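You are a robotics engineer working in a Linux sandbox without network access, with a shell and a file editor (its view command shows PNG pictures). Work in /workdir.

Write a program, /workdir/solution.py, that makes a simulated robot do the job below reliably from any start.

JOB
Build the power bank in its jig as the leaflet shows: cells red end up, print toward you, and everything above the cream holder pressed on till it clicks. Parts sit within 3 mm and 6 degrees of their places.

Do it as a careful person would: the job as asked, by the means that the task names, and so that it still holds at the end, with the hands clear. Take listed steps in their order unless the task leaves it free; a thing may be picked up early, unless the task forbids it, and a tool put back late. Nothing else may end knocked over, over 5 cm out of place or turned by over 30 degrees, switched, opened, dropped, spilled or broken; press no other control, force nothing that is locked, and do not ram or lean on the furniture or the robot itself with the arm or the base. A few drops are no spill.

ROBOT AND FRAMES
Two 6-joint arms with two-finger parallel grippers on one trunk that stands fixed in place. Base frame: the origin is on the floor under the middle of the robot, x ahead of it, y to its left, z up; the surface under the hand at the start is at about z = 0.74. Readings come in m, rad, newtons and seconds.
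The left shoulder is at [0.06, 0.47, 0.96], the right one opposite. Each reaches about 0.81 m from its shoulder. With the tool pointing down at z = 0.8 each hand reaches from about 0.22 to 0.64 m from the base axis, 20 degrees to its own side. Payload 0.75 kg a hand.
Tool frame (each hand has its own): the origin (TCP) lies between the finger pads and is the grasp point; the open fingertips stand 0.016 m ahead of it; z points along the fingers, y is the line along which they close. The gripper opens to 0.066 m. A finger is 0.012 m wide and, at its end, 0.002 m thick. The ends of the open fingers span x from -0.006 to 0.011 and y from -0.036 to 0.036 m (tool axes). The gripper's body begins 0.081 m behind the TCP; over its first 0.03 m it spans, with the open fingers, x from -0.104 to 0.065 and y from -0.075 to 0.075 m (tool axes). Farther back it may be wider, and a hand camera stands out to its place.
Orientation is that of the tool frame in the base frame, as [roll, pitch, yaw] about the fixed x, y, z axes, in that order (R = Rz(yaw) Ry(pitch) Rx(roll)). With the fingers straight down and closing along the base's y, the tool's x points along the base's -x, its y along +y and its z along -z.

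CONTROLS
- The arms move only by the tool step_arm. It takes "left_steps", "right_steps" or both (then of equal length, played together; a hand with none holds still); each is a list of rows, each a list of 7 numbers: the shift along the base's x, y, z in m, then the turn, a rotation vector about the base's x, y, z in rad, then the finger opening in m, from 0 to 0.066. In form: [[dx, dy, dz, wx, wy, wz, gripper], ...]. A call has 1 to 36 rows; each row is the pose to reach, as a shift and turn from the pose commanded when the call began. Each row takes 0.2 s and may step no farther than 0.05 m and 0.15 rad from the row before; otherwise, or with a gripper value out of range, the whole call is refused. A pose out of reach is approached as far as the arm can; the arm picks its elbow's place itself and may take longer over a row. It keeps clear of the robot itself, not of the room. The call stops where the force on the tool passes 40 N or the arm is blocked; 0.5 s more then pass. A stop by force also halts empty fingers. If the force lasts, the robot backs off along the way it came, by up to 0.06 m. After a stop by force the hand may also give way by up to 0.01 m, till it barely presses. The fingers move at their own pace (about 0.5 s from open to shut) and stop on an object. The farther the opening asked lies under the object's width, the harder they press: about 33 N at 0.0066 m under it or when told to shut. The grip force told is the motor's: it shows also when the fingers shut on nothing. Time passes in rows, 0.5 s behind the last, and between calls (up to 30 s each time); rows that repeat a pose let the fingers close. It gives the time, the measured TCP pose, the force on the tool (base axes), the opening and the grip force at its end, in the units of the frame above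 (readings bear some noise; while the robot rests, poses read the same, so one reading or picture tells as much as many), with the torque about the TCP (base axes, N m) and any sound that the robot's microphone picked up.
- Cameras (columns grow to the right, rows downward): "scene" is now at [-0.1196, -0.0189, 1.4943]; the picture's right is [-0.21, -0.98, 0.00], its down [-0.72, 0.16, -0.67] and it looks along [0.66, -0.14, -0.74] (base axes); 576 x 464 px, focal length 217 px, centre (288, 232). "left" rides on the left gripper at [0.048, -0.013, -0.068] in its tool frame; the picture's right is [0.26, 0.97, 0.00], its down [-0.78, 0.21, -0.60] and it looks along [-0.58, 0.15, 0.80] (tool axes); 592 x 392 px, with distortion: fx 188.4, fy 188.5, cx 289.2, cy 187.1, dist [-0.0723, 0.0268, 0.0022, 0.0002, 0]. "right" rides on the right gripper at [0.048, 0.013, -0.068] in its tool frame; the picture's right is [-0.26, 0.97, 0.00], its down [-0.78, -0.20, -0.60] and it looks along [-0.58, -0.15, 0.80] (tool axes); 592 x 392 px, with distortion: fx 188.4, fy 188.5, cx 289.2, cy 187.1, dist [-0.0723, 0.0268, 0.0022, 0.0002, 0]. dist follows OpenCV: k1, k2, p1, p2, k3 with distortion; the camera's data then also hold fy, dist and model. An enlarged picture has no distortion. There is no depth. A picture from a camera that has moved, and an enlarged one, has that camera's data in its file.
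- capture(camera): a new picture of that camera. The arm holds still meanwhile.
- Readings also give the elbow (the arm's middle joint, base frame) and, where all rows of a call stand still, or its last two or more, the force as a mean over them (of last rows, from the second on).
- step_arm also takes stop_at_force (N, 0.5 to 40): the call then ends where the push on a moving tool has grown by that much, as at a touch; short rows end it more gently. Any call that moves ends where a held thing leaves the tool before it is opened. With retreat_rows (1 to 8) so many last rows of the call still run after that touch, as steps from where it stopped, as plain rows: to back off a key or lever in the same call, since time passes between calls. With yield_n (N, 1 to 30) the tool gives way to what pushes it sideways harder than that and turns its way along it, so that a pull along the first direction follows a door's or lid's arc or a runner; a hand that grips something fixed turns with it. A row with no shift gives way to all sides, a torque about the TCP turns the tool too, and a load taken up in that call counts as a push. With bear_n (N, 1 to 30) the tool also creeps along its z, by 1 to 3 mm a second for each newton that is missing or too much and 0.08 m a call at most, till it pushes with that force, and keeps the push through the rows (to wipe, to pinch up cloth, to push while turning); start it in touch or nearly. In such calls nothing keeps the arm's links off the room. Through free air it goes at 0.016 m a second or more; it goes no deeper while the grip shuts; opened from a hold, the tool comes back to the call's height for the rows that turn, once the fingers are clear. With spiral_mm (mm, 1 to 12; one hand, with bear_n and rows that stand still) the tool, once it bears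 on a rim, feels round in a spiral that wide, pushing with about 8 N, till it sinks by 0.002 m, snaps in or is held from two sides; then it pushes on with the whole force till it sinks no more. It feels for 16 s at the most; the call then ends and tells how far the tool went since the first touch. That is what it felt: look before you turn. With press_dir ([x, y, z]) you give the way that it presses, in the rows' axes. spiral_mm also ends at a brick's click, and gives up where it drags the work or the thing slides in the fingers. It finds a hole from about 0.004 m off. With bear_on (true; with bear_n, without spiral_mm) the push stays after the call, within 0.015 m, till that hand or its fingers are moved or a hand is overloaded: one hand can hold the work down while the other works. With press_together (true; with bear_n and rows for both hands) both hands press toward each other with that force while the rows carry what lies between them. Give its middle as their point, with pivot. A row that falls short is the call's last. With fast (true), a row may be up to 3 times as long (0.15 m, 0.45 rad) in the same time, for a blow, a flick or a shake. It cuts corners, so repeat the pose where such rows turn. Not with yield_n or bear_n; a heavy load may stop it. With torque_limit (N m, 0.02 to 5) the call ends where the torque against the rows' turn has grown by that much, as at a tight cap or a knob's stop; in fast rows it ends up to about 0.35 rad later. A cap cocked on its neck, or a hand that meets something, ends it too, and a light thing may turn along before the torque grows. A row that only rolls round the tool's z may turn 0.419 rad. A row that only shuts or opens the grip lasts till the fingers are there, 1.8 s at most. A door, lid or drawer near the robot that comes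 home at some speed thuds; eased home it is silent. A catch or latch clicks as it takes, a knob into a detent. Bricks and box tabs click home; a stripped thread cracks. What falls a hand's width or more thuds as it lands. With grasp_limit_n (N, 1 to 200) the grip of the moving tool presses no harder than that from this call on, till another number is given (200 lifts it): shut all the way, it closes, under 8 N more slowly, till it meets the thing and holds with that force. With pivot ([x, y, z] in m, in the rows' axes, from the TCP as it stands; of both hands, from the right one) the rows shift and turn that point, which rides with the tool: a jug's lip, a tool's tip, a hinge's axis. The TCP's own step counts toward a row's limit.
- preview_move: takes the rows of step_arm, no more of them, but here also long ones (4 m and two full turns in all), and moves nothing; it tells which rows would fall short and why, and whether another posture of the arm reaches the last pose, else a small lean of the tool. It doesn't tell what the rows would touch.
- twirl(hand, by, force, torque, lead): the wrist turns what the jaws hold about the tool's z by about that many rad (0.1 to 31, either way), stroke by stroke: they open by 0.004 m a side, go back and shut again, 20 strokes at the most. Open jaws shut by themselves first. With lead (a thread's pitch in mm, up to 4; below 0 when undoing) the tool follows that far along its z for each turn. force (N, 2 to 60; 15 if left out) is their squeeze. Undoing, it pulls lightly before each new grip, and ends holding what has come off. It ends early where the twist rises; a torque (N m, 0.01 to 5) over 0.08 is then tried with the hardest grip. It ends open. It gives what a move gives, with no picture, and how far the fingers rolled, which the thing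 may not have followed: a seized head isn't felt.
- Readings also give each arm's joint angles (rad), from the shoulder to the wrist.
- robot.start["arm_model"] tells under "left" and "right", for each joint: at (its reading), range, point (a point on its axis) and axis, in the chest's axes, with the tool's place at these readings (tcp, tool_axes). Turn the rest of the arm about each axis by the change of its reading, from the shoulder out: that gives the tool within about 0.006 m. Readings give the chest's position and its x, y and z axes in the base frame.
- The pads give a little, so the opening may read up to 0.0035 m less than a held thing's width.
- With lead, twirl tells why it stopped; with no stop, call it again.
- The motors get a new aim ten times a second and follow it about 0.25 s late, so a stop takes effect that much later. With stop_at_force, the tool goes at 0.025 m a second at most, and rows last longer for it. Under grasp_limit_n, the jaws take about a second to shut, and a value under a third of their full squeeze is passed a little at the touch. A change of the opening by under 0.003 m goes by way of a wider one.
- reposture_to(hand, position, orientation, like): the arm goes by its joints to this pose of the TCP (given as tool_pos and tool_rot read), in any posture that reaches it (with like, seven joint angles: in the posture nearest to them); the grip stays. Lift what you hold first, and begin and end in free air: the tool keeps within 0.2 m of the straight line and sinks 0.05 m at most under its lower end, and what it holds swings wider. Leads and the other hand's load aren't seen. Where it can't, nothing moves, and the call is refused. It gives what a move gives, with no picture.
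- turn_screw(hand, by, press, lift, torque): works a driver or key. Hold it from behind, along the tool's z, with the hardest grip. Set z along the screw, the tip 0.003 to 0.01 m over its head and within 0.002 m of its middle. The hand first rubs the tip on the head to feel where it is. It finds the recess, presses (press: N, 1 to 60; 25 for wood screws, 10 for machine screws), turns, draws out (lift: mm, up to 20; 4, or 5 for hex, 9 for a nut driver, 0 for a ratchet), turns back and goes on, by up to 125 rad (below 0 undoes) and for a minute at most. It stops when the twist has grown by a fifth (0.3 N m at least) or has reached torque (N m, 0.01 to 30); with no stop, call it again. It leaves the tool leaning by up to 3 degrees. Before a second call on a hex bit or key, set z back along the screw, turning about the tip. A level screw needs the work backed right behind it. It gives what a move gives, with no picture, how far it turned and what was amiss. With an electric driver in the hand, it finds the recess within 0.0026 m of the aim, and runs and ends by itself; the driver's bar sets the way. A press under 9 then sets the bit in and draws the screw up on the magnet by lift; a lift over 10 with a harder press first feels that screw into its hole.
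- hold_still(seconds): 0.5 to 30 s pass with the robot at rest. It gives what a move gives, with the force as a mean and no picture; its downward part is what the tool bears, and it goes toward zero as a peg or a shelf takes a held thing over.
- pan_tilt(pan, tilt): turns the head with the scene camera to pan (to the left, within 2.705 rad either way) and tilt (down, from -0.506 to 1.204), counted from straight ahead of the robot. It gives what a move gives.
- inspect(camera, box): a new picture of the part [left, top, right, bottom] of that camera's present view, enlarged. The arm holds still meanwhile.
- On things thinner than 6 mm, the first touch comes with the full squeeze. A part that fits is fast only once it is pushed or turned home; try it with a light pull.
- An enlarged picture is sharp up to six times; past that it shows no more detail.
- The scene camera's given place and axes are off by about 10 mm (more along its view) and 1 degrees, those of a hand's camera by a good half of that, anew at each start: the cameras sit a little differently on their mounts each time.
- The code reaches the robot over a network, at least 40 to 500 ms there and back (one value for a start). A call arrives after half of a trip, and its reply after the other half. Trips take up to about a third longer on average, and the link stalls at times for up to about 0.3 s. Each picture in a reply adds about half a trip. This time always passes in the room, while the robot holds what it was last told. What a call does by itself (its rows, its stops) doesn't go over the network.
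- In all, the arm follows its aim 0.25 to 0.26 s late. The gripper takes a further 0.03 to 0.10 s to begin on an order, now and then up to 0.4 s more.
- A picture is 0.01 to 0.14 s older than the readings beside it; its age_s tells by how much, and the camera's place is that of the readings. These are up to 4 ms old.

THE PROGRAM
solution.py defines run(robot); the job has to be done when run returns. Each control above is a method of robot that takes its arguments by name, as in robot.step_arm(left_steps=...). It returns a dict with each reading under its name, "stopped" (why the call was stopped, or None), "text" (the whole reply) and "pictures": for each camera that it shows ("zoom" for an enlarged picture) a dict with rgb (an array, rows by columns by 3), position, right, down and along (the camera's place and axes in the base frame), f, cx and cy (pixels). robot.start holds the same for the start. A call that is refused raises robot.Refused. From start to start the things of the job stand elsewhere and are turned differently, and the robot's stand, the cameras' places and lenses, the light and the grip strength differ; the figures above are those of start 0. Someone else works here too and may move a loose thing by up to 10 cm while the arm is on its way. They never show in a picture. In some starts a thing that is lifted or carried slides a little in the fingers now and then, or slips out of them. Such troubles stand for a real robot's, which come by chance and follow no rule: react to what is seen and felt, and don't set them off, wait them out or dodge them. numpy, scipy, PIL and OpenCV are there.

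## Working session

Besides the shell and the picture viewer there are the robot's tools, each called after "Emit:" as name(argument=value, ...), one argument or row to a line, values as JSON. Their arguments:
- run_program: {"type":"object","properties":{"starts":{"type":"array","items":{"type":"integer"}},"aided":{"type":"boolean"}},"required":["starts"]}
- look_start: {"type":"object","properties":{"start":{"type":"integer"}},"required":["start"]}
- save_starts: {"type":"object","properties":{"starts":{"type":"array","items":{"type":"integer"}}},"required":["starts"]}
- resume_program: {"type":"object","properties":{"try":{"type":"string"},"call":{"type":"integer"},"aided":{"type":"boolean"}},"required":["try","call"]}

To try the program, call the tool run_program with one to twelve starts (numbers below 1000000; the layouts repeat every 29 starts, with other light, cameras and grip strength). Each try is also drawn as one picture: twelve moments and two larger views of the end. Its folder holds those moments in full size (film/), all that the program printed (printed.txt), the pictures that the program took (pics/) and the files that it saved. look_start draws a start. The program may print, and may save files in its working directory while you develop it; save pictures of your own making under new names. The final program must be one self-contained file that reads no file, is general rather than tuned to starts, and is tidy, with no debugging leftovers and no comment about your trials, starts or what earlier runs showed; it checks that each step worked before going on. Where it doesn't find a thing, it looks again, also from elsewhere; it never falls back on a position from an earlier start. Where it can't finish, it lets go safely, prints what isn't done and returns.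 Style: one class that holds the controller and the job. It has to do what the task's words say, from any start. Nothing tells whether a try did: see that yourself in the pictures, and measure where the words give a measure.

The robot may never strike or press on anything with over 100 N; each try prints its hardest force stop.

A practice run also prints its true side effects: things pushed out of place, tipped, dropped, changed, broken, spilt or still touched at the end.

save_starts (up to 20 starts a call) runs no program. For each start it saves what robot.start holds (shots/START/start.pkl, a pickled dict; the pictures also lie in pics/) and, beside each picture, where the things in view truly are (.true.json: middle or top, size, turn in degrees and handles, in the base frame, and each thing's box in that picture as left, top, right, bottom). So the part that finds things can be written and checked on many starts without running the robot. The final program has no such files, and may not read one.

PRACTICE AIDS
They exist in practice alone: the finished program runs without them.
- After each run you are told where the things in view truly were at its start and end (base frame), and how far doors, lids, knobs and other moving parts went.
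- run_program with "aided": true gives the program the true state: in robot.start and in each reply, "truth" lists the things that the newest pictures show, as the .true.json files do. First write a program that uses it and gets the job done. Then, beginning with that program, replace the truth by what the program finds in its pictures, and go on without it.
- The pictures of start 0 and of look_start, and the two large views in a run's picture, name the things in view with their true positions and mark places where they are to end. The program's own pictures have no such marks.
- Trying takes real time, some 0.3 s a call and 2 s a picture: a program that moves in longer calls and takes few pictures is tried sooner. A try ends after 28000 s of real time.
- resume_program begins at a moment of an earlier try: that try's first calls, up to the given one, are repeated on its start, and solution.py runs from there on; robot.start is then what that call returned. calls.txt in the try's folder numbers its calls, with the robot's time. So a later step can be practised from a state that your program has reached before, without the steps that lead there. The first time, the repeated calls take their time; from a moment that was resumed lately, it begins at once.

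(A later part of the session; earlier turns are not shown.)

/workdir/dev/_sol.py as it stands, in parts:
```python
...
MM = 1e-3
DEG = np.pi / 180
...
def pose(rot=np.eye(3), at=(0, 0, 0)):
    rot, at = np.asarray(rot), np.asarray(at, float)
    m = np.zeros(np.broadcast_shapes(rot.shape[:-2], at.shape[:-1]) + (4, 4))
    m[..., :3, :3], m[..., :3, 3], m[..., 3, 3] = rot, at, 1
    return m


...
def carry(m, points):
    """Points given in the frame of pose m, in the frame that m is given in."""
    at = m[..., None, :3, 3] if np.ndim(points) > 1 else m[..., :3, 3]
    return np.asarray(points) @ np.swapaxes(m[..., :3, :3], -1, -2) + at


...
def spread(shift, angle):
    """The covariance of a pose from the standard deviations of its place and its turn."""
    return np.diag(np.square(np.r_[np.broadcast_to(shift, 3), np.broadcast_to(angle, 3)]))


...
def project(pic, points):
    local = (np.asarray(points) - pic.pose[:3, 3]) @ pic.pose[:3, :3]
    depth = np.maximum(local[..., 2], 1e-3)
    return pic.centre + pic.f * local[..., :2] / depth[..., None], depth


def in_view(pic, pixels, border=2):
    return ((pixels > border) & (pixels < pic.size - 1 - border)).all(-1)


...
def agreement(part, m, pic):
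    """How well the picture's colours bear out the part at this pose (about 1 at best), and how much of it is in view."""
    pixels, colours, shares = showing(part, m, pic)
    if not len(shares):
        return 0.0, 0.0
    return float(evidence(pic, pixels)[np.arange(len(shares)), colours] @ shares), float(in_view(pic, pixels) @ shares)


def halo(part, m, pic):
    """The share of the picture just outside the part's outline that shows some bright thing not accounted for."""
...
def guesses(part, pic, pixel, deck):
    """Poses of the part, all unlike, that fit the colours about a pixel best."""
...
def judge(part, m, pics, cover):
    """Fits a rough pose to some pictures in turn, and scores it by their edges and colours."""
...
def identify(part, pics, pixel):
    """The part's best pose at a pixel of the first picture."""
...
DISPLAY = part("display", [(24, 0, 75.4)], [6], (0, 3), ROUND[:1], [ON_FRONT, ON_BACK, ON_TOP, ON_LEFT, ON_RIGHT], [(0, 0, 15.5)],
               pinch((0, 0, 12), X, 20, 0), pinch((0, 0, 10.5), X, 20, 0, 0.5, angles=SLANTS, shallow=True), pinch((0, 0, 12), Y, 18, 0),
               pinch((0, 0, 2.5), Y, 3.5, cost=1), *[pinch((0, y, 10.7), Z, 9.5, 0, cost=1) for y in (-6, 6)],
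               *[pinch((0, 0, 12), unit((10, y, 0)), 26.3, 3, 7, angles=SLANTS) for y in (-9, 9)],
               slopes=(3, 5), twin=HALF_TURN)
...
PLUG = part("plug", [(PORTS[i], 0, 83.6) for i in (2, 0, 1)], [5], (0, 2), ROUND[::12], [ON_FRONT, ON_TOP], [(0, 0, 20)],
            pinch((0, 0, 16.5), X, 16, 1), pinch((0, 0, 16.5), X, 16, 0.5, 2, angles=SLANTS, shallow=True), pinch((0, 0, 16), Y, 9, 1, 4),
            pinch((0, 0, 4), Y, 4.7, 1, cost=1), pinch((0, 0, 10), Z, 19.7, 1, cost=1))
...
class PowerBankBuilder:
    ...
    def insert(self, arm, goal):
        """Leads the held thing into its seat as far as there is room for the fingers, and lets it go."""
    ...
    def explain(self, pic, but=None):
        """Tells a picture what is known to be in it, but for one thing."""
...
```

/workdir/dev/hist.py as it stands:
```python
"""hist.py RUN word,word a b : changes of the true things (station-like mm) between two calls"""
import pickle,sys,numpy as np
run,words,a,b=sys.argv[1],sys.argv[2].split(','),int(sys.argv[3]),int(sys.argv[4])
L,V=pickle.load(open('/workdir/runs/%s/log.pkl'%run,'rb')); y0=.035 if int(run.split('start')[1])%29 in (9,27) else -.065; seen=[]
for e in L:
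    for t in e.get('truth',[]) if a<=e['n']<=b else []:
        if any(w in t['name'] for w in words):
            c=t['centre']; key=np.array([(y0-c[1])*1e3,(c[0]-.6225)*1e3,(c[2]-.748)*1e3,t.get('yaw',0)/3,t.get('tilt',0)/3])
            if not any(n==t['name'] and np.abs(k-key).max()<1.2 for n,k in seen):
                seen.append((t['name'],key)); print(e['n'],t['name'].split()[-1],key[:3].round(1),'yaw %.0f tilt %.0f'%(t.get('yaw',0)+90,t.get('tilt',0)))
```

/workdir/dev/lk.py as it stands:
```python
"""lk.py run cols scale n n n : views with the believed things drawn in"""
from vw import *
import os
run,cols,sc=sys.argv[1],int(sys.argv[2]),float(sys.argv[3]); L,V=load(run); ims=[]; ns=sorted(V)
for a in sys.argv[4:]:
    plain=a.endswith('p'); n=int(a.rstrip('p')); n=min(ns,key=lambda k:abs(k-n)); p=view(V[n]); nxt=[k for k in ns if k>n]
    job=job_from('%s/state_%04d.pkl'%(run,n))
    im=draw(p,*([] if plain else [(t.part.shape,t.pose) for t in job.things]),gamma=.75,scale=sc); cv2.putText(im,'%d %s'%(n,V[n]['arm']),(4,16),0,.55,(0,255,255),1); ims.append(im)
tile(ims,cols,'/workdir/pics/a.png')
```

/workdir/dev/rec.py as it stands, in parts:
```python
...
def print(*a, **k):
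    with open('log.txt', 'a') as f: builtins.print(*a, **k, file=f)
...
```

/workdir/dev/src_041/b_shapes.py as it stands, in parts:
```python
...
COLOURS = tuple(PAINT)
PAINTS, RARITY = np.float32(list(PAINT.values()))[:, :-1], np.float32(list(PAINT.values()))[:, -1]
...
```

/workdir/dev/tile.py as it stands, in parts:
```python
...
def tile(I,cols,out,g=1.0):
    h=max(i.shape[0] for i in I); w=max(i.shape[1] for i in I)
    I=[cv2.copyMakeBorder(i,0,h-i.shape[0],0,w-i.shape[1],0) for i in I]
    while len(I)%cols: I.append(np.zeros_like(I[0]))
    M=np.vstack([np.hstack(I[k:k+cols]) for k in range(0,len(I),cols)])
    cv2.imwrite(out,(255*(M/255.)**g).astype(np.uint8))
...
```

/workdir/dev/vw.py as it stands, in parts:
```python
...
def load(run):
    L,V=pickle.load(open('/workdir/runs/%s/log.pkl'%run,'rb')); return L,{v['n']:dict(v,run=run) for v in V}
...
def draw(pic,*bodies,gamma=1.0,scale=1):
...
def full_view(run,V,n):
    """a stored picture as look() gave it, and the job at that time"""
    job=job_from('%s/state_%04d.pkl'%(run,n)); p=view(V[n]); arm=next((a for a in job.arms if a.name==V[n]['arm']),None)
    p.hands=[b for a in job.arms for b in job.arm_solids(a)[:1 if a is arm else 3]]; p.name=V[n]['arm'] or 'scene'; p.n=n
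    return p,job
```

View /workdir/pics/a.png

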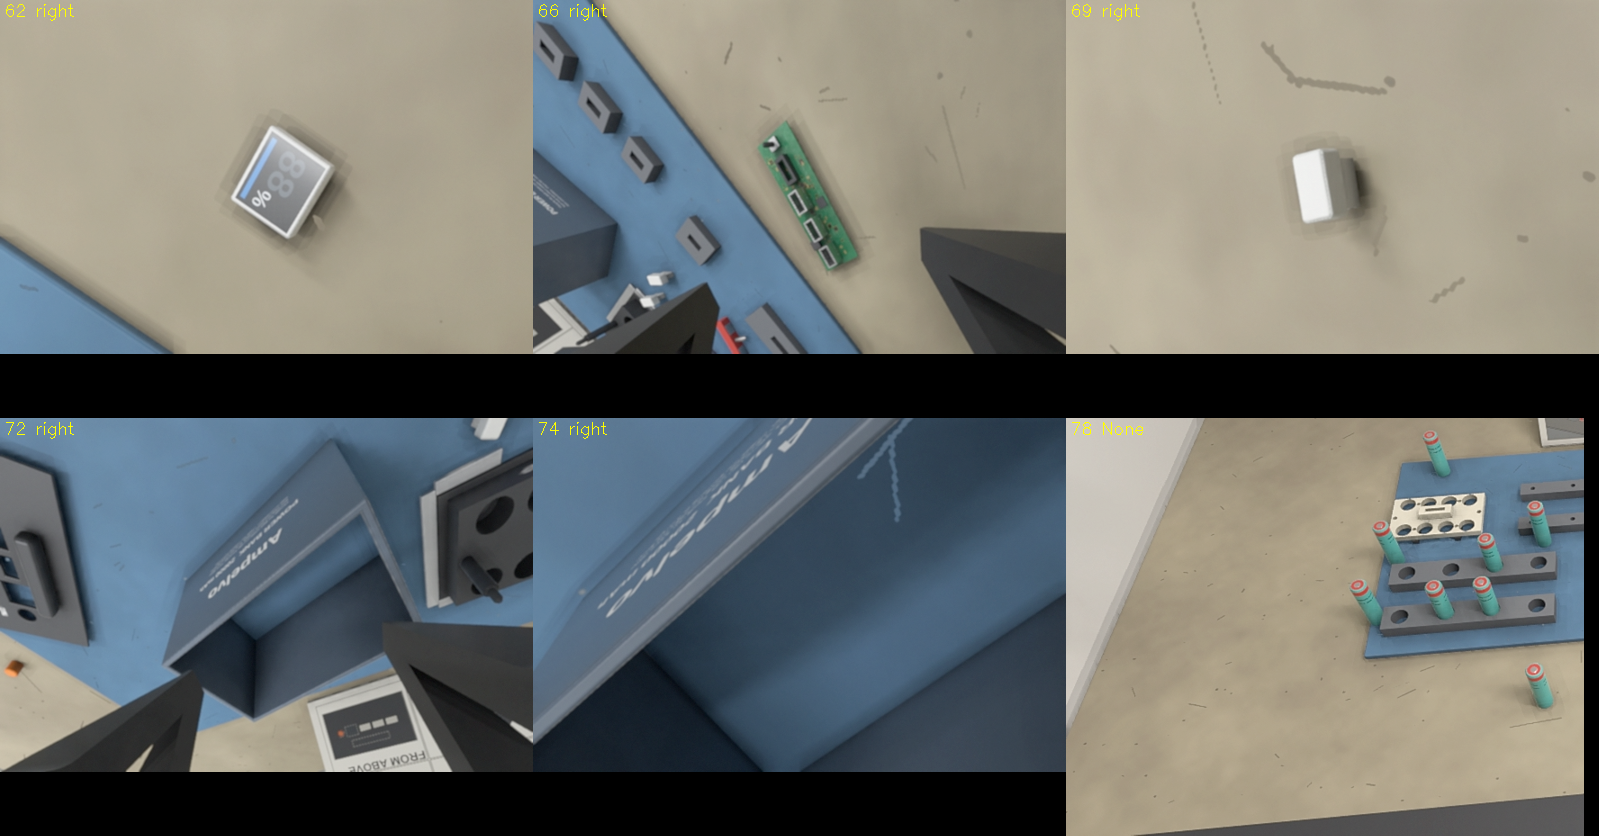

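```bash
cd /workdir/dev; cat > /tmp/t.py <<'E'
import sys; sys.path.insert(0,'/workdir/dev')
from vw import *
run='041_start33'; L,V=load(run)
pic,job=full_view(run,V,62)
scene=[full_view(run,V,n)[0] for n in (56,57,58)]
middle=np.array([202,-258,0])*MM
views=[job.explain(e) for e in [pic]+scene if in_view(e,project(e,middle)[0],10)][:2]
print(len(views), views[0].gain)
px=project(views[0],middle)[0]; print(px)
ims=[]
for kind in (DISPLAY,PLUG):
    cover = spread([0.04 * kind.size.max() + MM] * 2 + [3 * MM], [0.08, 0.08, 0.1])
    for m in guesses(kind,views[0],px,None):
        f=judge(kind,m,views,cover)
        print(kind.name,'%.2f'%f.score,(carry(f.pose,kind.middle)*1e3).round(),'tilt %.0f'%(np.arccos(f.pose[2,2])/DEG),[('%.2f %.2f %.2f'%(*agreement(kind,f.pose,v),halo(kind,f.pose,v))) for v in views])
    f=identify(kind,views,px); ims.append(draw(views[0],(kind.shape,f.pose)))
    ims.append(draw(views[1],(kind.shape,f.pose)))
tile(ims,2,'/workdir/pics/a.png')
print(pic.rgb[200,320], pic.smooth[200,320]*pic.gain)
print(COLOURS); print(PAINTS)
E
./py /tmp/t.py; grep -n "MAY_LOOK\|KINSHIP\|RARITY\|WONT\|BRIGHT" ../src/*.py | head; sed -n 1,40p ../src/b_shapes.py
```

```text
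2 [1.04 1.01 0.93]
[270.25 249.5 ]
display 0.97 [ 199. -270.   -1.] tilt 176 ['0.63 0.92 0.24', '0.40 1.07 0.00']
display 1.29 [ 200. -271.    1.] tilt 175 ['0.52 0.87 0.21', '0.53 1.06 0.00']
display 1.29 [ 200. -271.    1.] tilt 175 ['0.59 0.89 0.21', '0.53 1.07 0.00']
display 1.02 [ 199. -270.    3.] tilt 163 ['0.53 0.87 0.25', '0.54 1.03 0.00']
display 1.16 [ 200. -270.   -1.] tilt 179 ['0.66 0.98 0.11', '0.43 1.04 0.00']
display 0.38 [ 199. -269.   -0.] tilt 180 ['0.46 0.92 0.25', '0.37 0.99 0.12']
display 0.64 [ 199. -269.    0.] tilt 174 ['0.48 0.98 0.22', '0.40 1.09 0.00']
display 0.70 [ 199. -269.    0.] tilt 174 ['0.51 0.97 0.22', '0.43 1.07 0.00']
display 0.26 [ 199. -269.   -0.] tilt 180 ['0.45 0.96 0.26', '0.44 1.06 0.10']
display 1.13 [ 200. -270.   -1.] tilt 179 ['0.62 0.96 0.11', '0.47 1.05 0.00']
display 0.92 [ 199. -269.   -0.] tilt 180 ['0.45 0.93 0.27', '0.38 1.06 0.06']
display 0.16 [ 199. -269.    2.] tilt 90 ['0.36 0.57 0.40', '0.34 0.92 0.09']
plug 1.13 [ 200. -268.   -3.] tilt 82 ['0.91 1.08 0.25', '0.60 1.20 0.13']
plug 0.77 [ 200. -272.   -4.] tilt 91 ['0.93 1.03 0.35', '0.54 1.07 0.33']
plug 0.72 [ 199. -270.   -4.] tilt 84 ['0.92 1.09 0.33', '0.54 1.18 0.30']
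plug 0.96 [ 199. -268.   -4.] tilt 82 ['0.87 1.12 0.38', '0.73 1.15 0.13']
plug 1.38 [ 199. -271.    1.] tilt 88 ['0.95 1.09 0.37', '0.80 1.14 0.08']
plug 1.10 [ 200. -271.   -1.] tilt 98 ['0.80 1.08 0.41', '0.78 1.17 0.08']
plug 0.79 [ 200. -268.   -4.] tilt 85 ['0.79 1.06 0.33', '0.61 1.07 0.13']
plug 0.60 [ 200. -268.   -4.] tilt 85 ['0.76 1.06 0.35', '0.55 1.11 0.21']
plug 0.79 [ 200. -268.   -4.] tilt 85 ['0.66 1.02 0.36', '0.67 1.17 0.16']
plug 1.11 [ 198. -270.   -4.] tilt 85 ['0.86 1.07 0.44', '0.74 1.17 0.25']
plug 0.65 [ 200. -268.   -4.] tilt 85 ['0.65 1.02 0.39', '0.67 1.08 0.17']
plug 0.67 [ 199. -267.   -1.] tilt 90 ['0.43 0.53 0.30', '0.43 0.98 0.26']
[139 144 149] [141.76 142.57 135.86]
('mat', 'table', 'grey', 'black', 'slate', 'silver', 'white', 'cream', 'teal', 'red', 'green', 'orange', 'gold', 'azure')
[[-0.17  0.09 -0.38  0.24  0.03  4.15  4.9 ]
 [ 0.07 -0.19  0.1  -0.27  0.03  4.45  5.15]
 [ 0.   -0.01 -0.05  0.02  0.03  3.7   4.7 ]
 [ 0.02 -0.06 -0.04  0.02  0.03  2.9   4.5 ]
 [-0.1   0.05 -0.26  0.17  0.03  3.    4.4 ]
 [ 0.02 -0.06 -0.05  0.03  0.04  4.    5.6 ]
 [ 0.02 -0.06 -0.05  0.03  0.03  4.7   5.7 ]
 [ 0.02 -0.11  0.04 -0.17  0.02  4.85  5.5 ]
 [-0.22 -0.08 -0.78 -0.09  0.05  3.7   5.  ]
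 [ 0.3  -0.07  1.1  -0.16  0.05  3.7   5.  ]
 [-0.11 -0.1  -0.85 -0.47  0.05  3.5   5.1 ]
 [ 0.35 -0.35  0.75 -1.1   0.07  3.6   5.1 ]
 [ 0.1  -0.4   0.2  -0.9   0.06  4.    5.5 ]
 [-0.45  0.3  -0.8   0.5   0.05  4.4   5.2 ]]
../src/b_shapes.py:17:PAINTS, RARITY = np.float32(list(PAINT.values()))[:, :-1], np.float32(list(PAINT.values()))[:, -1]
../src/b_shapes.py:18:WONT = np.float32([2, 1.2] + [5] * (len(COLOURS) - 2))
../src/b_shapes.py:20:MAY_LOOK = dict(silver=("white", "black", "grey", "cream"), white=("cream", "silver"), cream=("white",), black=("grey",), grey=("black", "silver"), slate=("black",))
../src/b_shapes.py:21:BRIGHT = [name not in ("mat", "table", "grey", "black", "slate", "silver") for name in COLOURS]
../src/b_shapes.py:22:KINSHIP = np.float32([[a == b or b in MAY_LOOK.get(a, ()) for a in COLOURS] for b in COLOURS])
../src/c_zcolour.py:25:            names = set(names).union(*[MAY_LOOK.get(name, ()) for name in names])
../src/c_zcolour.py:36:    share = like * np.where(known, WONT, RARITY)
../src/c_zcolour.py:38:    return (np.minimum((share * (1 - known)) @ KINSHIP, 1) - 0.6 * share[..., :2].sum(-1, keepdims=True)) * in_view(pic, pixels, 0)[..., None]
../src/c_zcolour.py:68:    return float(np.maximum(evidence(pic, rim + outward * (2 + 1.5 * MM * pic.f / depth.mean()))[:, BRIGHT].max(1), 0).mean())
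# ---------------------------------------------------------------- shapes
# A shape is put together from pieces, given in millimetres. Its edge samples hold a point, a
# tangent, the normals of the two faces that meet there and the radius by which the edge is rounded.
# Its solids are convex hulls, each of one colour but for some patches.

FACES = 12
# A paint's tint (log red / green, log blue / green) at its palest and its fullest, the tint's scatter,
# the least and the greatest log brightness, and how often it turns up unexpectedly.
PAINT = dict(mat=(-0.17, 0.09, -0.38, 0.24, 0.03, 4.15, 4.9, 0.03), table=(0.07, -0.19, 0.10, -0.27, 0.025, 4.45, 5.15, 0.03),
             grey=(0, -0.01, -0.05, 0.02, 0.025, 3.7, 4.7, 0.03), black=(0.02, -0.06, -0.04, 0.02, 0.025, 2.9, 4.5, 1),
             slate=(-0.10, 0.05, -0.26, 0.17, 0.03, 3.0, 4.4, 1), silver=(0.02, -0.06, -0.05, 0.03, 0.04, 4.0, 5.6, 0.3),
             white=(0.02, -0.06, -0.05, 0.03, 0.025, 4.7, 5.7, 1), cream=(0.02, -0.11, 0.04, -0.17, 0.02, 4.85, 5.5, 1),
             teal=(-0.22, -0.08, -0.78, -0.09, 0.045, 3.7, 5.0, 1), red=(0.3, -0.07, 1.1, -0.16, 0.055, 3.7, 5.0, 1),
             green=(-0.11, -0.1, -0.85, -0.47, 0.045, 3.5, 5.1, 1), orange=(0.35, -0.35, 0.75, -1.1, 0.07, 3.6, 5.1, 1),
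             gold=(0.1, -0.4, 0.2, -0.9, 0.06, 4.0, 5.5, 0.3), azure=(-0.45, 0.3, -0.8, 0.5, 0.05, 4.4, 5.2, 0.3))
COLOURS = tuple(PAINT)
PAINTS, RARITY = np.float32(list(PAINT.values()))[:, :-1], np.float32(list(PAINT.values()))[:, -1]
WONT = np.float32([2, 1.2] + [5] * (len(COLOURS) - 2))
MAT_COLOUR = np.float32([66, 90, 105])
MAY_LOOK = dict(silver=("white", "black", "grey", "cream"), white=("cream", "silver"), cream=("white",), black=("grey",), grey=("black", "silver"), slate=("black",))
BRIGHT = [name not in ("mat", "table", "grey", "black", "slate", "silver") for name in COLOURS]
KINSHIP = np.float32([[a == b or b in MAY_LOOK.get(a, ()) for a in COLOURS] for b in COLOURS])


def count(length, step):
    return max(2, int(round(length / step)))


def samples(points, tangent, n1, n2, radius=0.0, side=0.0):
    rows = np.zeros((len(points), 14))
    rows[:, 0:3], rows[:, 3:6], rows[:, 6:9], rows[:, 9:12] = np.asarray(points) * MM, tangent, n1, n2
    rows[:, 12], rows[:, 13] = radius * MM, side
    return rows


def line(a, b, n1, n2, radius=0.0, side=0.0):
    a, b = np.array(a, float), np.array(b, float)
    length = np.linalg.norm(b - a)
    n = count(length, max(1.5, 0.35 * length ** 0.6))
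    along = (np.arange(n)[:, None] + 0.5) / n
```

View /workdir/pics/a.png

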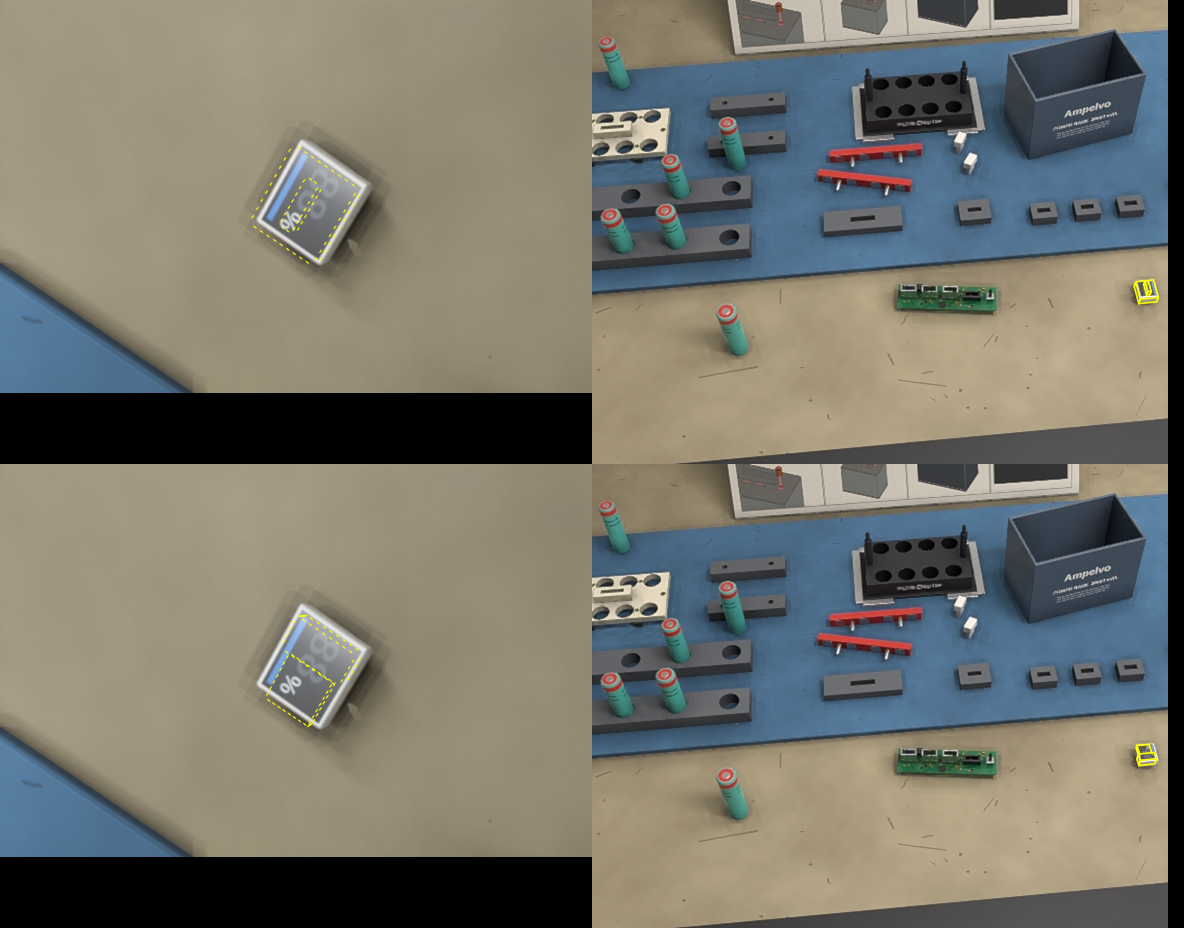

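```bash
cd /workdir/dev; grep -n "^==\|Snag" ../runs/041_start112/log.txt | cut -c1-150 | sed -n 1,60p; awk '/== shell/{c++} c==1' ../runs/041_start112/log.txt | cut -c1-170 | head -60
```

```text
6:== cell [-39.  22.   4.] call 56 real 87 owed 0 try 0
59:== cell [-13.  22.   4.] call 105 real 359 owed 0 try 0
90:== cell [13. 22.  4.] call 160 real 458 owed 0 try 0
125:== cell [-39. -22.   4.] call 225 real 537 owed 0 try 0
147:== cell [39. 22.  4.] call 254 real 587 owed 0 try 0
178:== cell [-13. -22.   4.] call 311 real 656 owed 0 try 0
211:== cell [ 13. -22.   4.] call 367 real 732 owed 0 try 0
242:== cell [ 39. -22.   4.] call 413 real 790 owed 0 try 0
273:== holder [ 0.  0. 56.] call 462 real 848 owed 0 try 0
286:Snag: the holder is not where it was.
287:== holder [ 0.  0. 56.] call 493 real 881 owed 0 try 1
325:== rail [  0. -22.  57.] call 574 real 983 owed 0 try 0
354:== rail [ 0. 22. 57.] call 637 real 1116 owed 0 try 0
388:== board [ 0.  0. 66.] call 704 real 1292 owed 0 try 0
410:== display [24.  0. 75.] call 734 real 1376 owed 0 try 0
466:Snag: the display is not in its seat.
467:== display [24.  0. 75.] call 840 real 1541 owed 1 try 1
469:Snag: the display is not where it was.
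470:== display [24.  0. 75.] call 848 real 1559 owed 1 try 2
538:== shell [0. 0. 4.] call 953 real 1744 owed 1 try 0
559:Snag: the shell slipped out of the fingers.
560:== shell [0. 0. 4.] call 996 real 1826 owed 1 try 1
585:Snag: no shell is to be seen.
586:== shell [0. 0. 4.] call 1091 real 1986 owed 1 try 2
617:Snag: no shell is to be seen.
618:== shell [0. 0. 4.] call 1198 real 2236 owed 1 try 3
649:Snag: no shell is to be seen.
650:== shell [0. 0. 4.] call 1303 real 2447 owed 1 try 4
678:Snag: no shell is to be seen.
679:== shell [0. 0. 4.] call 1410 real 2626 owed 1 try 5
708:Snag: no shell is to be seen.
709:== shell [0. 0. 4.] call 1514 real 2780 owed 1 try 6
739:Snag: no shell is to be seen.
740:== shell [0. 0. 4.] call 1615 real 2945 owed 1 try 7
770:Snag: no shell is to be seen.
771:== shell [0. 0. 4.] call 1715 real 3097 owed 1 try 8
793:Snag: no shell is to be seen.
794:== shell [0. 0. 4.] call 1810 real 3252 owed 1 try 9
816:Snag: no shell is to be seen.
== shell [0. 0. 4.] call 953 real 1744 owed 1 try 0
   958 stack right 0.73/394 [-0.6  1.5  0.9] [-1.  3. -3.] sd [0.3 0.4 0.2] [3. 3. 3.]
   press display [24.  0. 91.] tilt 33 roll 0
   alight 970 [0.3 1.4 5.3] [ 0.3 -1.1  1.5]
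    F 1.7 [-0.2 -0.5 -0.3] [-1.7, -0.8, 2.8]
  SOUND 972 heard snap
    F 3.5 [ 0.6 -0.7 -1.2] [4.8, 1.5, 6.1]
   examined shell 1.21 [-0.2 -0.6  0.   0.7 -0.8  0.2] tilt 0
   vote shell 0 0 980
   vote shell -1.0 0 982
  chart [0.8 4.8]
  start 1.9 right [60.5    1.    77.268] 0.003
   985 far 0.79/202 [-0.5 -1.3 -0.7] [ 1. -4.  3.] sd [0.1 0.2 0.3] [2. 2. 2.]
   987 near 0.78/192 [-0.1 -0.  -0.1] [-1.  1. -1.] sd [0.1 0.2 0.2] [2. 2. 2.]
   988 at  [-0.5 -0.1  0.5] [-4. -0.  7.] 
   opening 2.4 for 3.0
   991 in hand 0.77/176 [-0.1 -0.   0.2] [ 1.  1. -5.] sd [0.1 0.2 0.2] [2. 2. 2.]
   vote shell 0 1 991
  move right seat 1.8
   lowest 0.0 [5.1 5.8 5.8 6.2 6.2 6.5 7.3 7.3 7.3]
  STOPPED 993 stopped (right hand): the held thing left the tool; the commanded pose is now the measured one
Snag: the shell slipped out of the fingers.
```

```bash
cd /workdir/dev; sed -n '560,585p' ../runs/041_start112/log.txt | cut -c1-150; ./py hist.py 041_start112 shell 900 1200 | head; ./py lk.py 041_start112 3 0.9 991 998p 999p 1001p 1003p 1006p; grep -n "^99[0-6]" ../runs/041_start112/calls.txt | cut -c1-400
```

```text
== shell [0. 0. 4.] call 996 real 1826 owed 1 try 1
     scene slate 0.51 [  99. -256.   10.] 0.59 shell
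     scene slate 0.38 [ 142. -313.   10.] 0.59 shell
     scene slate 0.16 [  76. -187.   10.] 0.57 shell
   doubt shell 0.59 [ 132. -261.    4.] shell 0.50
   doubt shell 0.59 [ 132. -261.    4.] shell 0.36
   doubt shell 0.57 [ 112. -264.    0.] shell 0.52
     scene slate 0.51 [ 100. -258.   10.] 0.59 shell
     scene slate 0.37 [ 141. -318.   10.] 0.52 shell
     scene slate 0.17 [  72. -192.   10.] 0.58 shell
   doubt shell 0.59 [ 132. -261.    5.] shell 0.51
   doubt shell 0.58 [ 130. -260.    1.] shell 0.53
   doubt shell 0.52 [ 130. -267.   -1.] shell 0.53
     left slate 0.55 [ 101. -210.   10.] 0.17 shell
     left slate 0.08 [  47. -258.   10.] -inf shell
     left slate 0.10 [-207. -104.   10.] -inf shell
     left slate 0.08 [-280. -101.   10.] -inf shell
     left slate 0.10 [-367. -171.   10.] -inf shell
     left slate 0.07 [-307. -116.   10.] -inf shell
     right slate 0.13 [  69. -236.   10.] -inf shell
     right slate 0.08 [-249. -182.   10.] -inf shell
     right slate 0.22 [ 139. -236.   10.] -inf shell
     right slate 0.10 [ 130. -308.   10.] -inf shell
     left slate 0.08 [-241. -163.   10.] -inf shell
     right slate 0.28 [ 149. -213.   10.] -inf shell
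Snag: no shell is to be seen.
900 shell [ 243.  -195.5   44. ] yaw -57 tilt 0
990 shell [ 245.  -196.5   82. ] yaw -57 tilt 0
992 shell [ 145.  -112.5   88. ] yaw -35 tilt 47
993 shell [ 135.  -258.5   35. ] yaw -54 tilt 92
990:990 1381.8 s step_arm
991:991 1381.9 s inspect
992:992 1384.2 s reposture_to
993:993 1385.3 s reposture_to
994:994 1386.7 s step_arm
995:995 1388.9 s reposture_to
996:996 1390.2 s step_arm
```

View /workdir/pics/a.png

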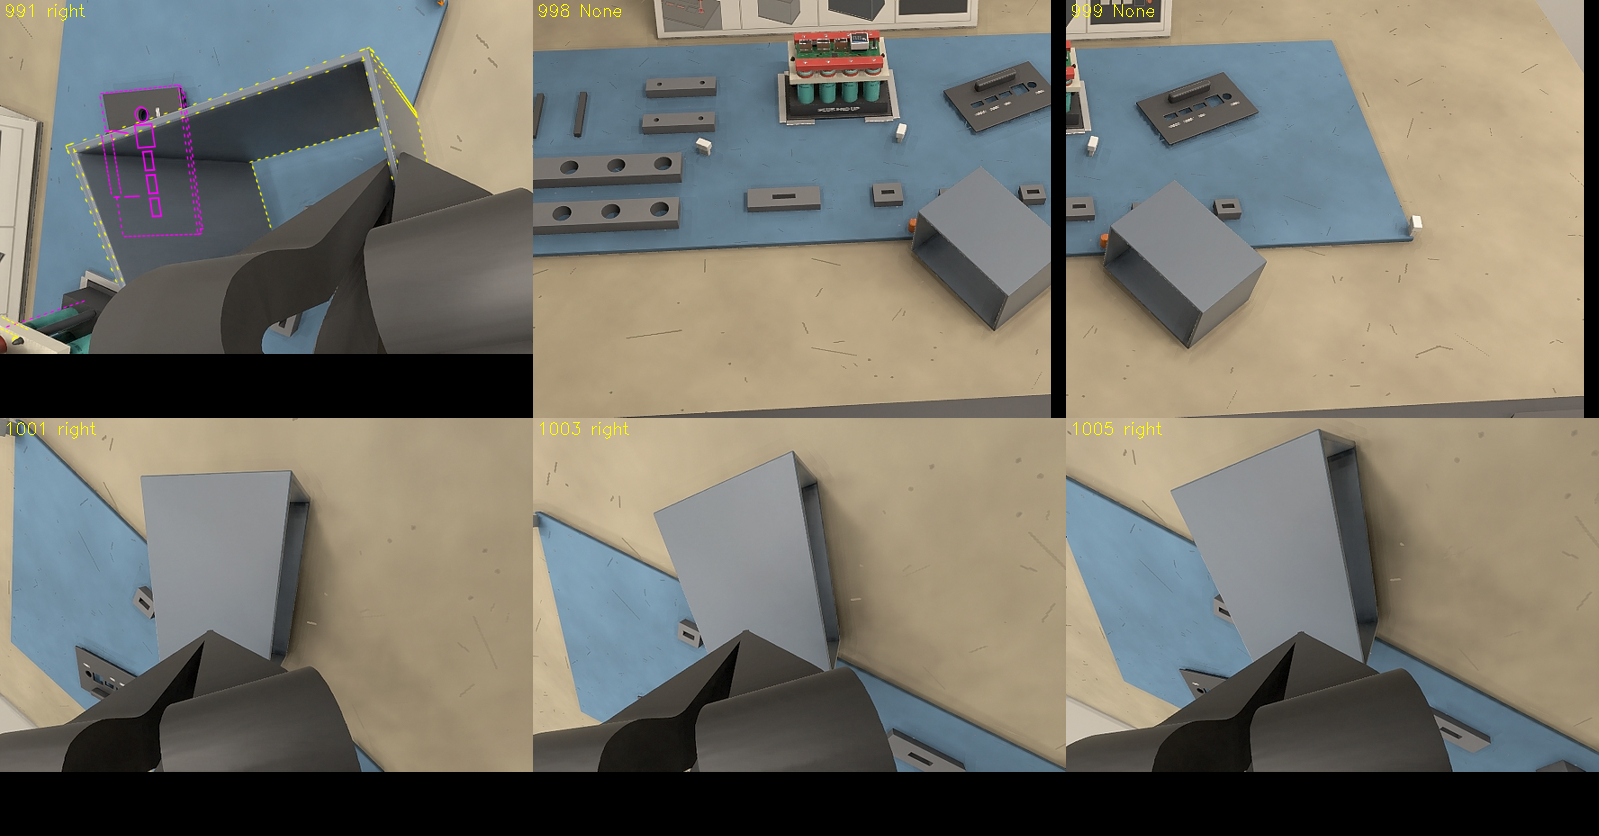

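```bash
cd /workdir/dev; grep -n "^==\|Snag" ../runs/041_start82/log.txt | cut -c1-150 | sed -n 9,60p; awk '/== rail/{c++} c==2' ../runs/041_start82/log.txt | grep -v vote | cut -c1-170 | head -100
```

```text
335:== holder [ 0.  0. 56.] call 571 real 946 owed 0 try 0
379:== rail [  0. -22.  57.] call 648 real 1054 owed 0 try 0
405:== rail [ 0. 22. 57.] call 698 real 1205 owed 0 try 0
451:Snag: something came loose under the rail.
453:== rail [ 0. 22. 57.] call 819 real 1431 owed 2 try 1
489:Snag: something came loose under the rail.
491:== rail [ 0. 22. 57.] call 919 real 1595 owed 2 try 2
528:Snag: something came loose under the rail.
530:== rail [ 0. 22. 57.] call 1023 real 1750 owed 2 try 3
572:Snag: something came loose under the rail.
574:== rail [ 0. 22. 57.] call 1127 real 1924 owed 2 try 4
602:Snag: the way leads out of reach.
604:== rail [ 0. 22. 57.] call 1204 real 2060 owed 1 try 5
643:Snag: the rail does not enter its seat.
645:== rail [ 0. 22. 57.] call 1316 real 2245 owed 1 try 6
685:Snag: something came loose under the rail.
687:== rail [ 0. 22. 57.] call 1416 real 2423 owed 2 try 7
737:Snag: something came loose under the rail.
739:== rail [ 0. 22. 57.] call 1550 real 2609 owed 2 try 8
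779:Snag: something came loose under the rail.
781:== rail [ 0. 22. 57.] call 1656 real 2753 owed 2 try 9
818:Snag: something came loose under the rail.
== rail [ 0. 22. 57.] call 698 real 1205 owed 0 try 0
   examined rail 1.41 [-0.1  0.7  0.2  7.  -9.4 -5.5] tilt 94
  chart [12.8 15.8]
  start 28.0 left [-26.     -1.414   6.414] 0.0038
   707 far 0.67/208 [-0.2  0.9  0.2] [29. 21. 17.] sd [0.2 0.7 0.4] [10.  3.  5.]
   709 near 0.68/154 [-0.1  0.   0. ] [4. 0. 1.] sd [0.2 0.5 0.2] [8. 2. 4.]
   715 at  [0.9 0.4 1.9] [ 7. -8. -3.] 
   opening 2.5 for 3.8
   718 in hand 0.72/150 [ 0.5 -0.2  0.9] [  9.  -2. -38.] sd [0.2 0.4 0.2] [10.  2.  5.]
  move left pass 16.1
REFUSED reposture_to it found no way there; nothing moved
   723 in hand 0.72/150 [-0.5 -0.3  0.1] [ 3. -1. -2.] sd [0.4 0.2 0.2] [ 2. 10.  4.]
   726 far 0.77/89 [-1.9 -1.5 -1.2] [ 10.  -2. -22.] sd [0.8 0.4 0.6] [ 5. 23.  6.]
   728 near 0.86/82 [ 0.2 -0.1 -0.2] [2. 4. 1.] sd [0.6 0.3 0.5] [ 4. 19.  5.]
   731 at  [0.5 0.2 0.2] [-6.  2. -0.] 
   opening 11.2 for 12.0
   735 in hand 0.86/73 [0.1 1.9 0.6] [-43.  13.   9.] sd [0.6 0.3 0.6] [ 6. 32.  7.]
  move right seat 13.7
   lowest 0.0 [1.8 1.8 1.8 2.1 2.5 2.8 2.8 2.8 2.8]
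   741 stack right 0.73/401 [ 0.7  0.8 -0.5] [ 1.  2. -2.] sd [0.3 0.2 0.3] [4. 3. 2.]
   741   thing 0.89/74 [ 0.6  0.1 -2.1] [ 1. -9. -6.] sd [0.2 0.3 0.5] [14.  7.  3.]
   peck 745 [0. 0.] 0.8 [-1.6 -0.3 10.2] [ 1.5 -0.4  7.1] [11.  7.  1.] [-13.2, -7.8, 7.0]
   747 stack right 0.71/392 [-0.1 -0.3 -0. ] [-1.  1.  4.] sd [0.3 0.3 0.3] [4. 3. 2.]
   747   thing 0.88/73 [ 0.4 -0.2 -2.7] [  2. -10.  -5.] sd [0.3 0.3 0.5] [14.  7.  3.]
   peck 752 [0.  0.2] 1.2 [-1.5 -0.6  9.7] [ 1.6 -0.6  8.2] [8. 9. 1.] [3.3, -1.2, 8.6]
   peck 764 [0.  0.5] 3.7 [ 0.9 -1.2 13.3] [ 1.3 -0.7  8.2] [7. 9. 4.] [-7.9, -4.9, 7.2]
   768 stack right 0.51/385 [-0.5  0.  -0.2] [-1.  1. -3.] sd [0.3 0.3 0.4] [4. 4. 2.]
   768   thing 0.80/73 [ 0.3  0.1 -2.6] [  1. -18.  -7.] sd [0.3 0.3 0.5] [14.  9.  3.]
   769 stack left 0.39/362 [ 1.3  1.2 -0.6] [1. 1. 0.] sd [0.6 0.3 0.4] [4. 4. 3.]
   769   thing 0.83/98 [-0.3  0.  -0.6] [-3. 25.  2.] sd [0.3 0.3 0.5] [12.  5.  3.]
   peck 774 [0.  0.5] 1.9 [-1.8 -0.9 10.5] [ 1.  -1.2  8. ] [ 6. 10.  1.] [-1.4, -1.0, 7.5]
   peck 780 [0.  0.5] 0.6 [-1.3  0.1 10.8] [ 1.8 -1.2  8.1] [ 8.  9. -1.] [-12.6, -7.0, 6.5]
   peck 786 [0.  0.5] 1.9 [-2.  -0.7 10.6] [ 1.5 -1.   7.6] [8. 8. 0.] [2.5, -0.3, 9.5]
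   788 stack right 0.66/383 [0.7 0.7 0.2] [1. 2. 0.] sd [0.3 0.3 0.3] [4. 3. 2.]
   788   thing 0.84/74 [ 0.3 -0.5 -2.8] [  2. -16.   1.] sd [0.3 0.3 0.5] [14.  8.  3.]
   789 stack left 0.69/345 [-1.3  1.7  0.7] [-0. -1.  1.] sd [0.4 0.2 0.3] [3. 2. 2.]
   789   thing 0.87/96 [-0.7  0.  -1.6] [-6. 26.  2.] sd [0.2 0.3 0.2] [12.  3.  2.]
   peck 792 [0.2 0.5] 0.9 [-0.5  0.1 10. ] [ 1.9 -0.4  5.8] [ 7. 10. -4.] [8.0, 2.1, 8.9]
   peck 795 [0.2 0.8] 0.6 [-0.7  1.1 10. ] [1.9 0.4 6.3] [11.  7.  3.] [-11.3, -6.8, 6.7]
   peck 801 [0.2 0.5] 2.5 [-2.4  1.   7.9] [1.6 0.2 6. ] [11.  8. -2.] [9.0, 2.4, 7.9]
   803 stack right 0.73/378 [-0.5 -0.5 -0.3] [2. 0. 2.] sd [0.3 0.3 0.3] [4. 4. 2.]
   803   thing 0.78/73 [ 1.  -0.6 -3.2] [  1. -20.  -2.] sd [0.3 0.3 0.5] [14.  8.  3.]
   804 stack left 0.62/429 [-0.5 -0.2 -0.3] [ 0. -1.  0.] sd [0.4 0.2 0.3] [3. 3. 2.]
   804   thing 0.86/109 [-1.  -0.3 -2.7] [-14.  25.   1.] sd [0.2 0.2 0.2] [10.  4.  2.]
  SOUND 808 heard pop
   peck 808 [0.2 1.5] 1.0 [-1.4  2.1  9.9] [2.2 0.3 5.2] [ 6. 10. -8.] [10.2, 2.4, 7.9]
Snag: something came loose under the rail.
   816 down  [-3.8  1.8  4.5] [ 1. 14. -3.] 
```

```bash
cd /workdir/dev; ./py hist.py 041_start82 rail,holder 690 820 | head -40; ./py lk.py 041_start82 3 0.9 741 768 769 789 803 804
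```

```text
690 holder [ 0.   1.5 64. ] yaw 0 tilt 0
690 rail [-155.    -9.5    6. ] yaw 179 tilt 90
690 rail [  0.  -24.5  79. ] yaw 0 tilt 1
691 rail [ -2.  -24.5  75. ] yaw 0 tilt 1
693 rail [  0.  -22.5  73. ] yaw 0 tilt 1
694 holder [ 0.   0.5 65. ] yaw 0 tilt 7
694 rail [  0.  -23.5  71. ] yaw 0 tilt 0
695 rail [ -1.  -20.5  68. ] yaw 0 tilt 1
717 rail [-157.   -10.5   43. ] yaw 179 tilt 90
719 rail [-92.  -24.5 145. ] yaw 151 tilt 77
720 rail [-56.  -98.5 255. ] yaw 124 tilt 60
721 rail [ -68.  -297.5   77. ] yaw 85 tilt 50
734 rail [ -70.  -297.5   78. ] yaw 84 tilt 53
738 rail [ -62.  -154.5  167. ] yaw 51 tilt 29
739 rail [-2.  20.5 99. ] yaw 0 tilt 12
740 rail [-1.  18.5 79. ] yaw 0 tilt 12
742 rail [-2.  18.5 74. ] yaw 0 tilt 12
743 rail [-1.  19.5 72. ] yaw 0 tilt 12
745 holder [-1.   2.5 65. ] yaw 0 tilt 8
745 rail [-1.  23.5 69. ] yaw 0 tilt 13
746 rail [ 0.  22.5 73. ] yaw 0 tilt 12
748 rail [ -1.  -22.5  68. ] yaw 0 tilt 1
750 rail [-1.  22.5 75. ] yaw 0 tilt 13
753 rail [-1.  24.5 79. ] yaw 0 tilt 12
758 rail [ 0.  21.5 69. ] yaw -1 tilt 12
761 rail [ 0.  21.5 71. ] yaw -1 tilt 12
765 holder [-1.   0.5 67. ] yaw 0 tilt 9
789 rail [-1.  21.5 77. ] yaw 1 tilt 12
799 rail [ 0.  19.5 82. ] yaw 1 tilt 12
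802 rail [-3.  24.5 82. ] yaw 0 tilt 12
805 rail [ 2.  18.5 71. ] yaw 0 tilt 12
806 rail [ 0.  20.5 74. ] yaw 0 tilt 13
809 rail [-3.  21.5 78. ] yaw 0 tilt 13
812 rail [-3.  21.5 96. ] yaw 1 tilt 13
813 rail [ -85.  -134.5  165. ] yaw 18 tilt 15
814 rail [ -63.  -328.5   22. ] yaw 29 tilt 1
815 rail [ -63.  -329.5    4. ] yaw 30 tilt 1
816 rail [ -67.  -326.5    3. ] yaw 30 tilt 2
```

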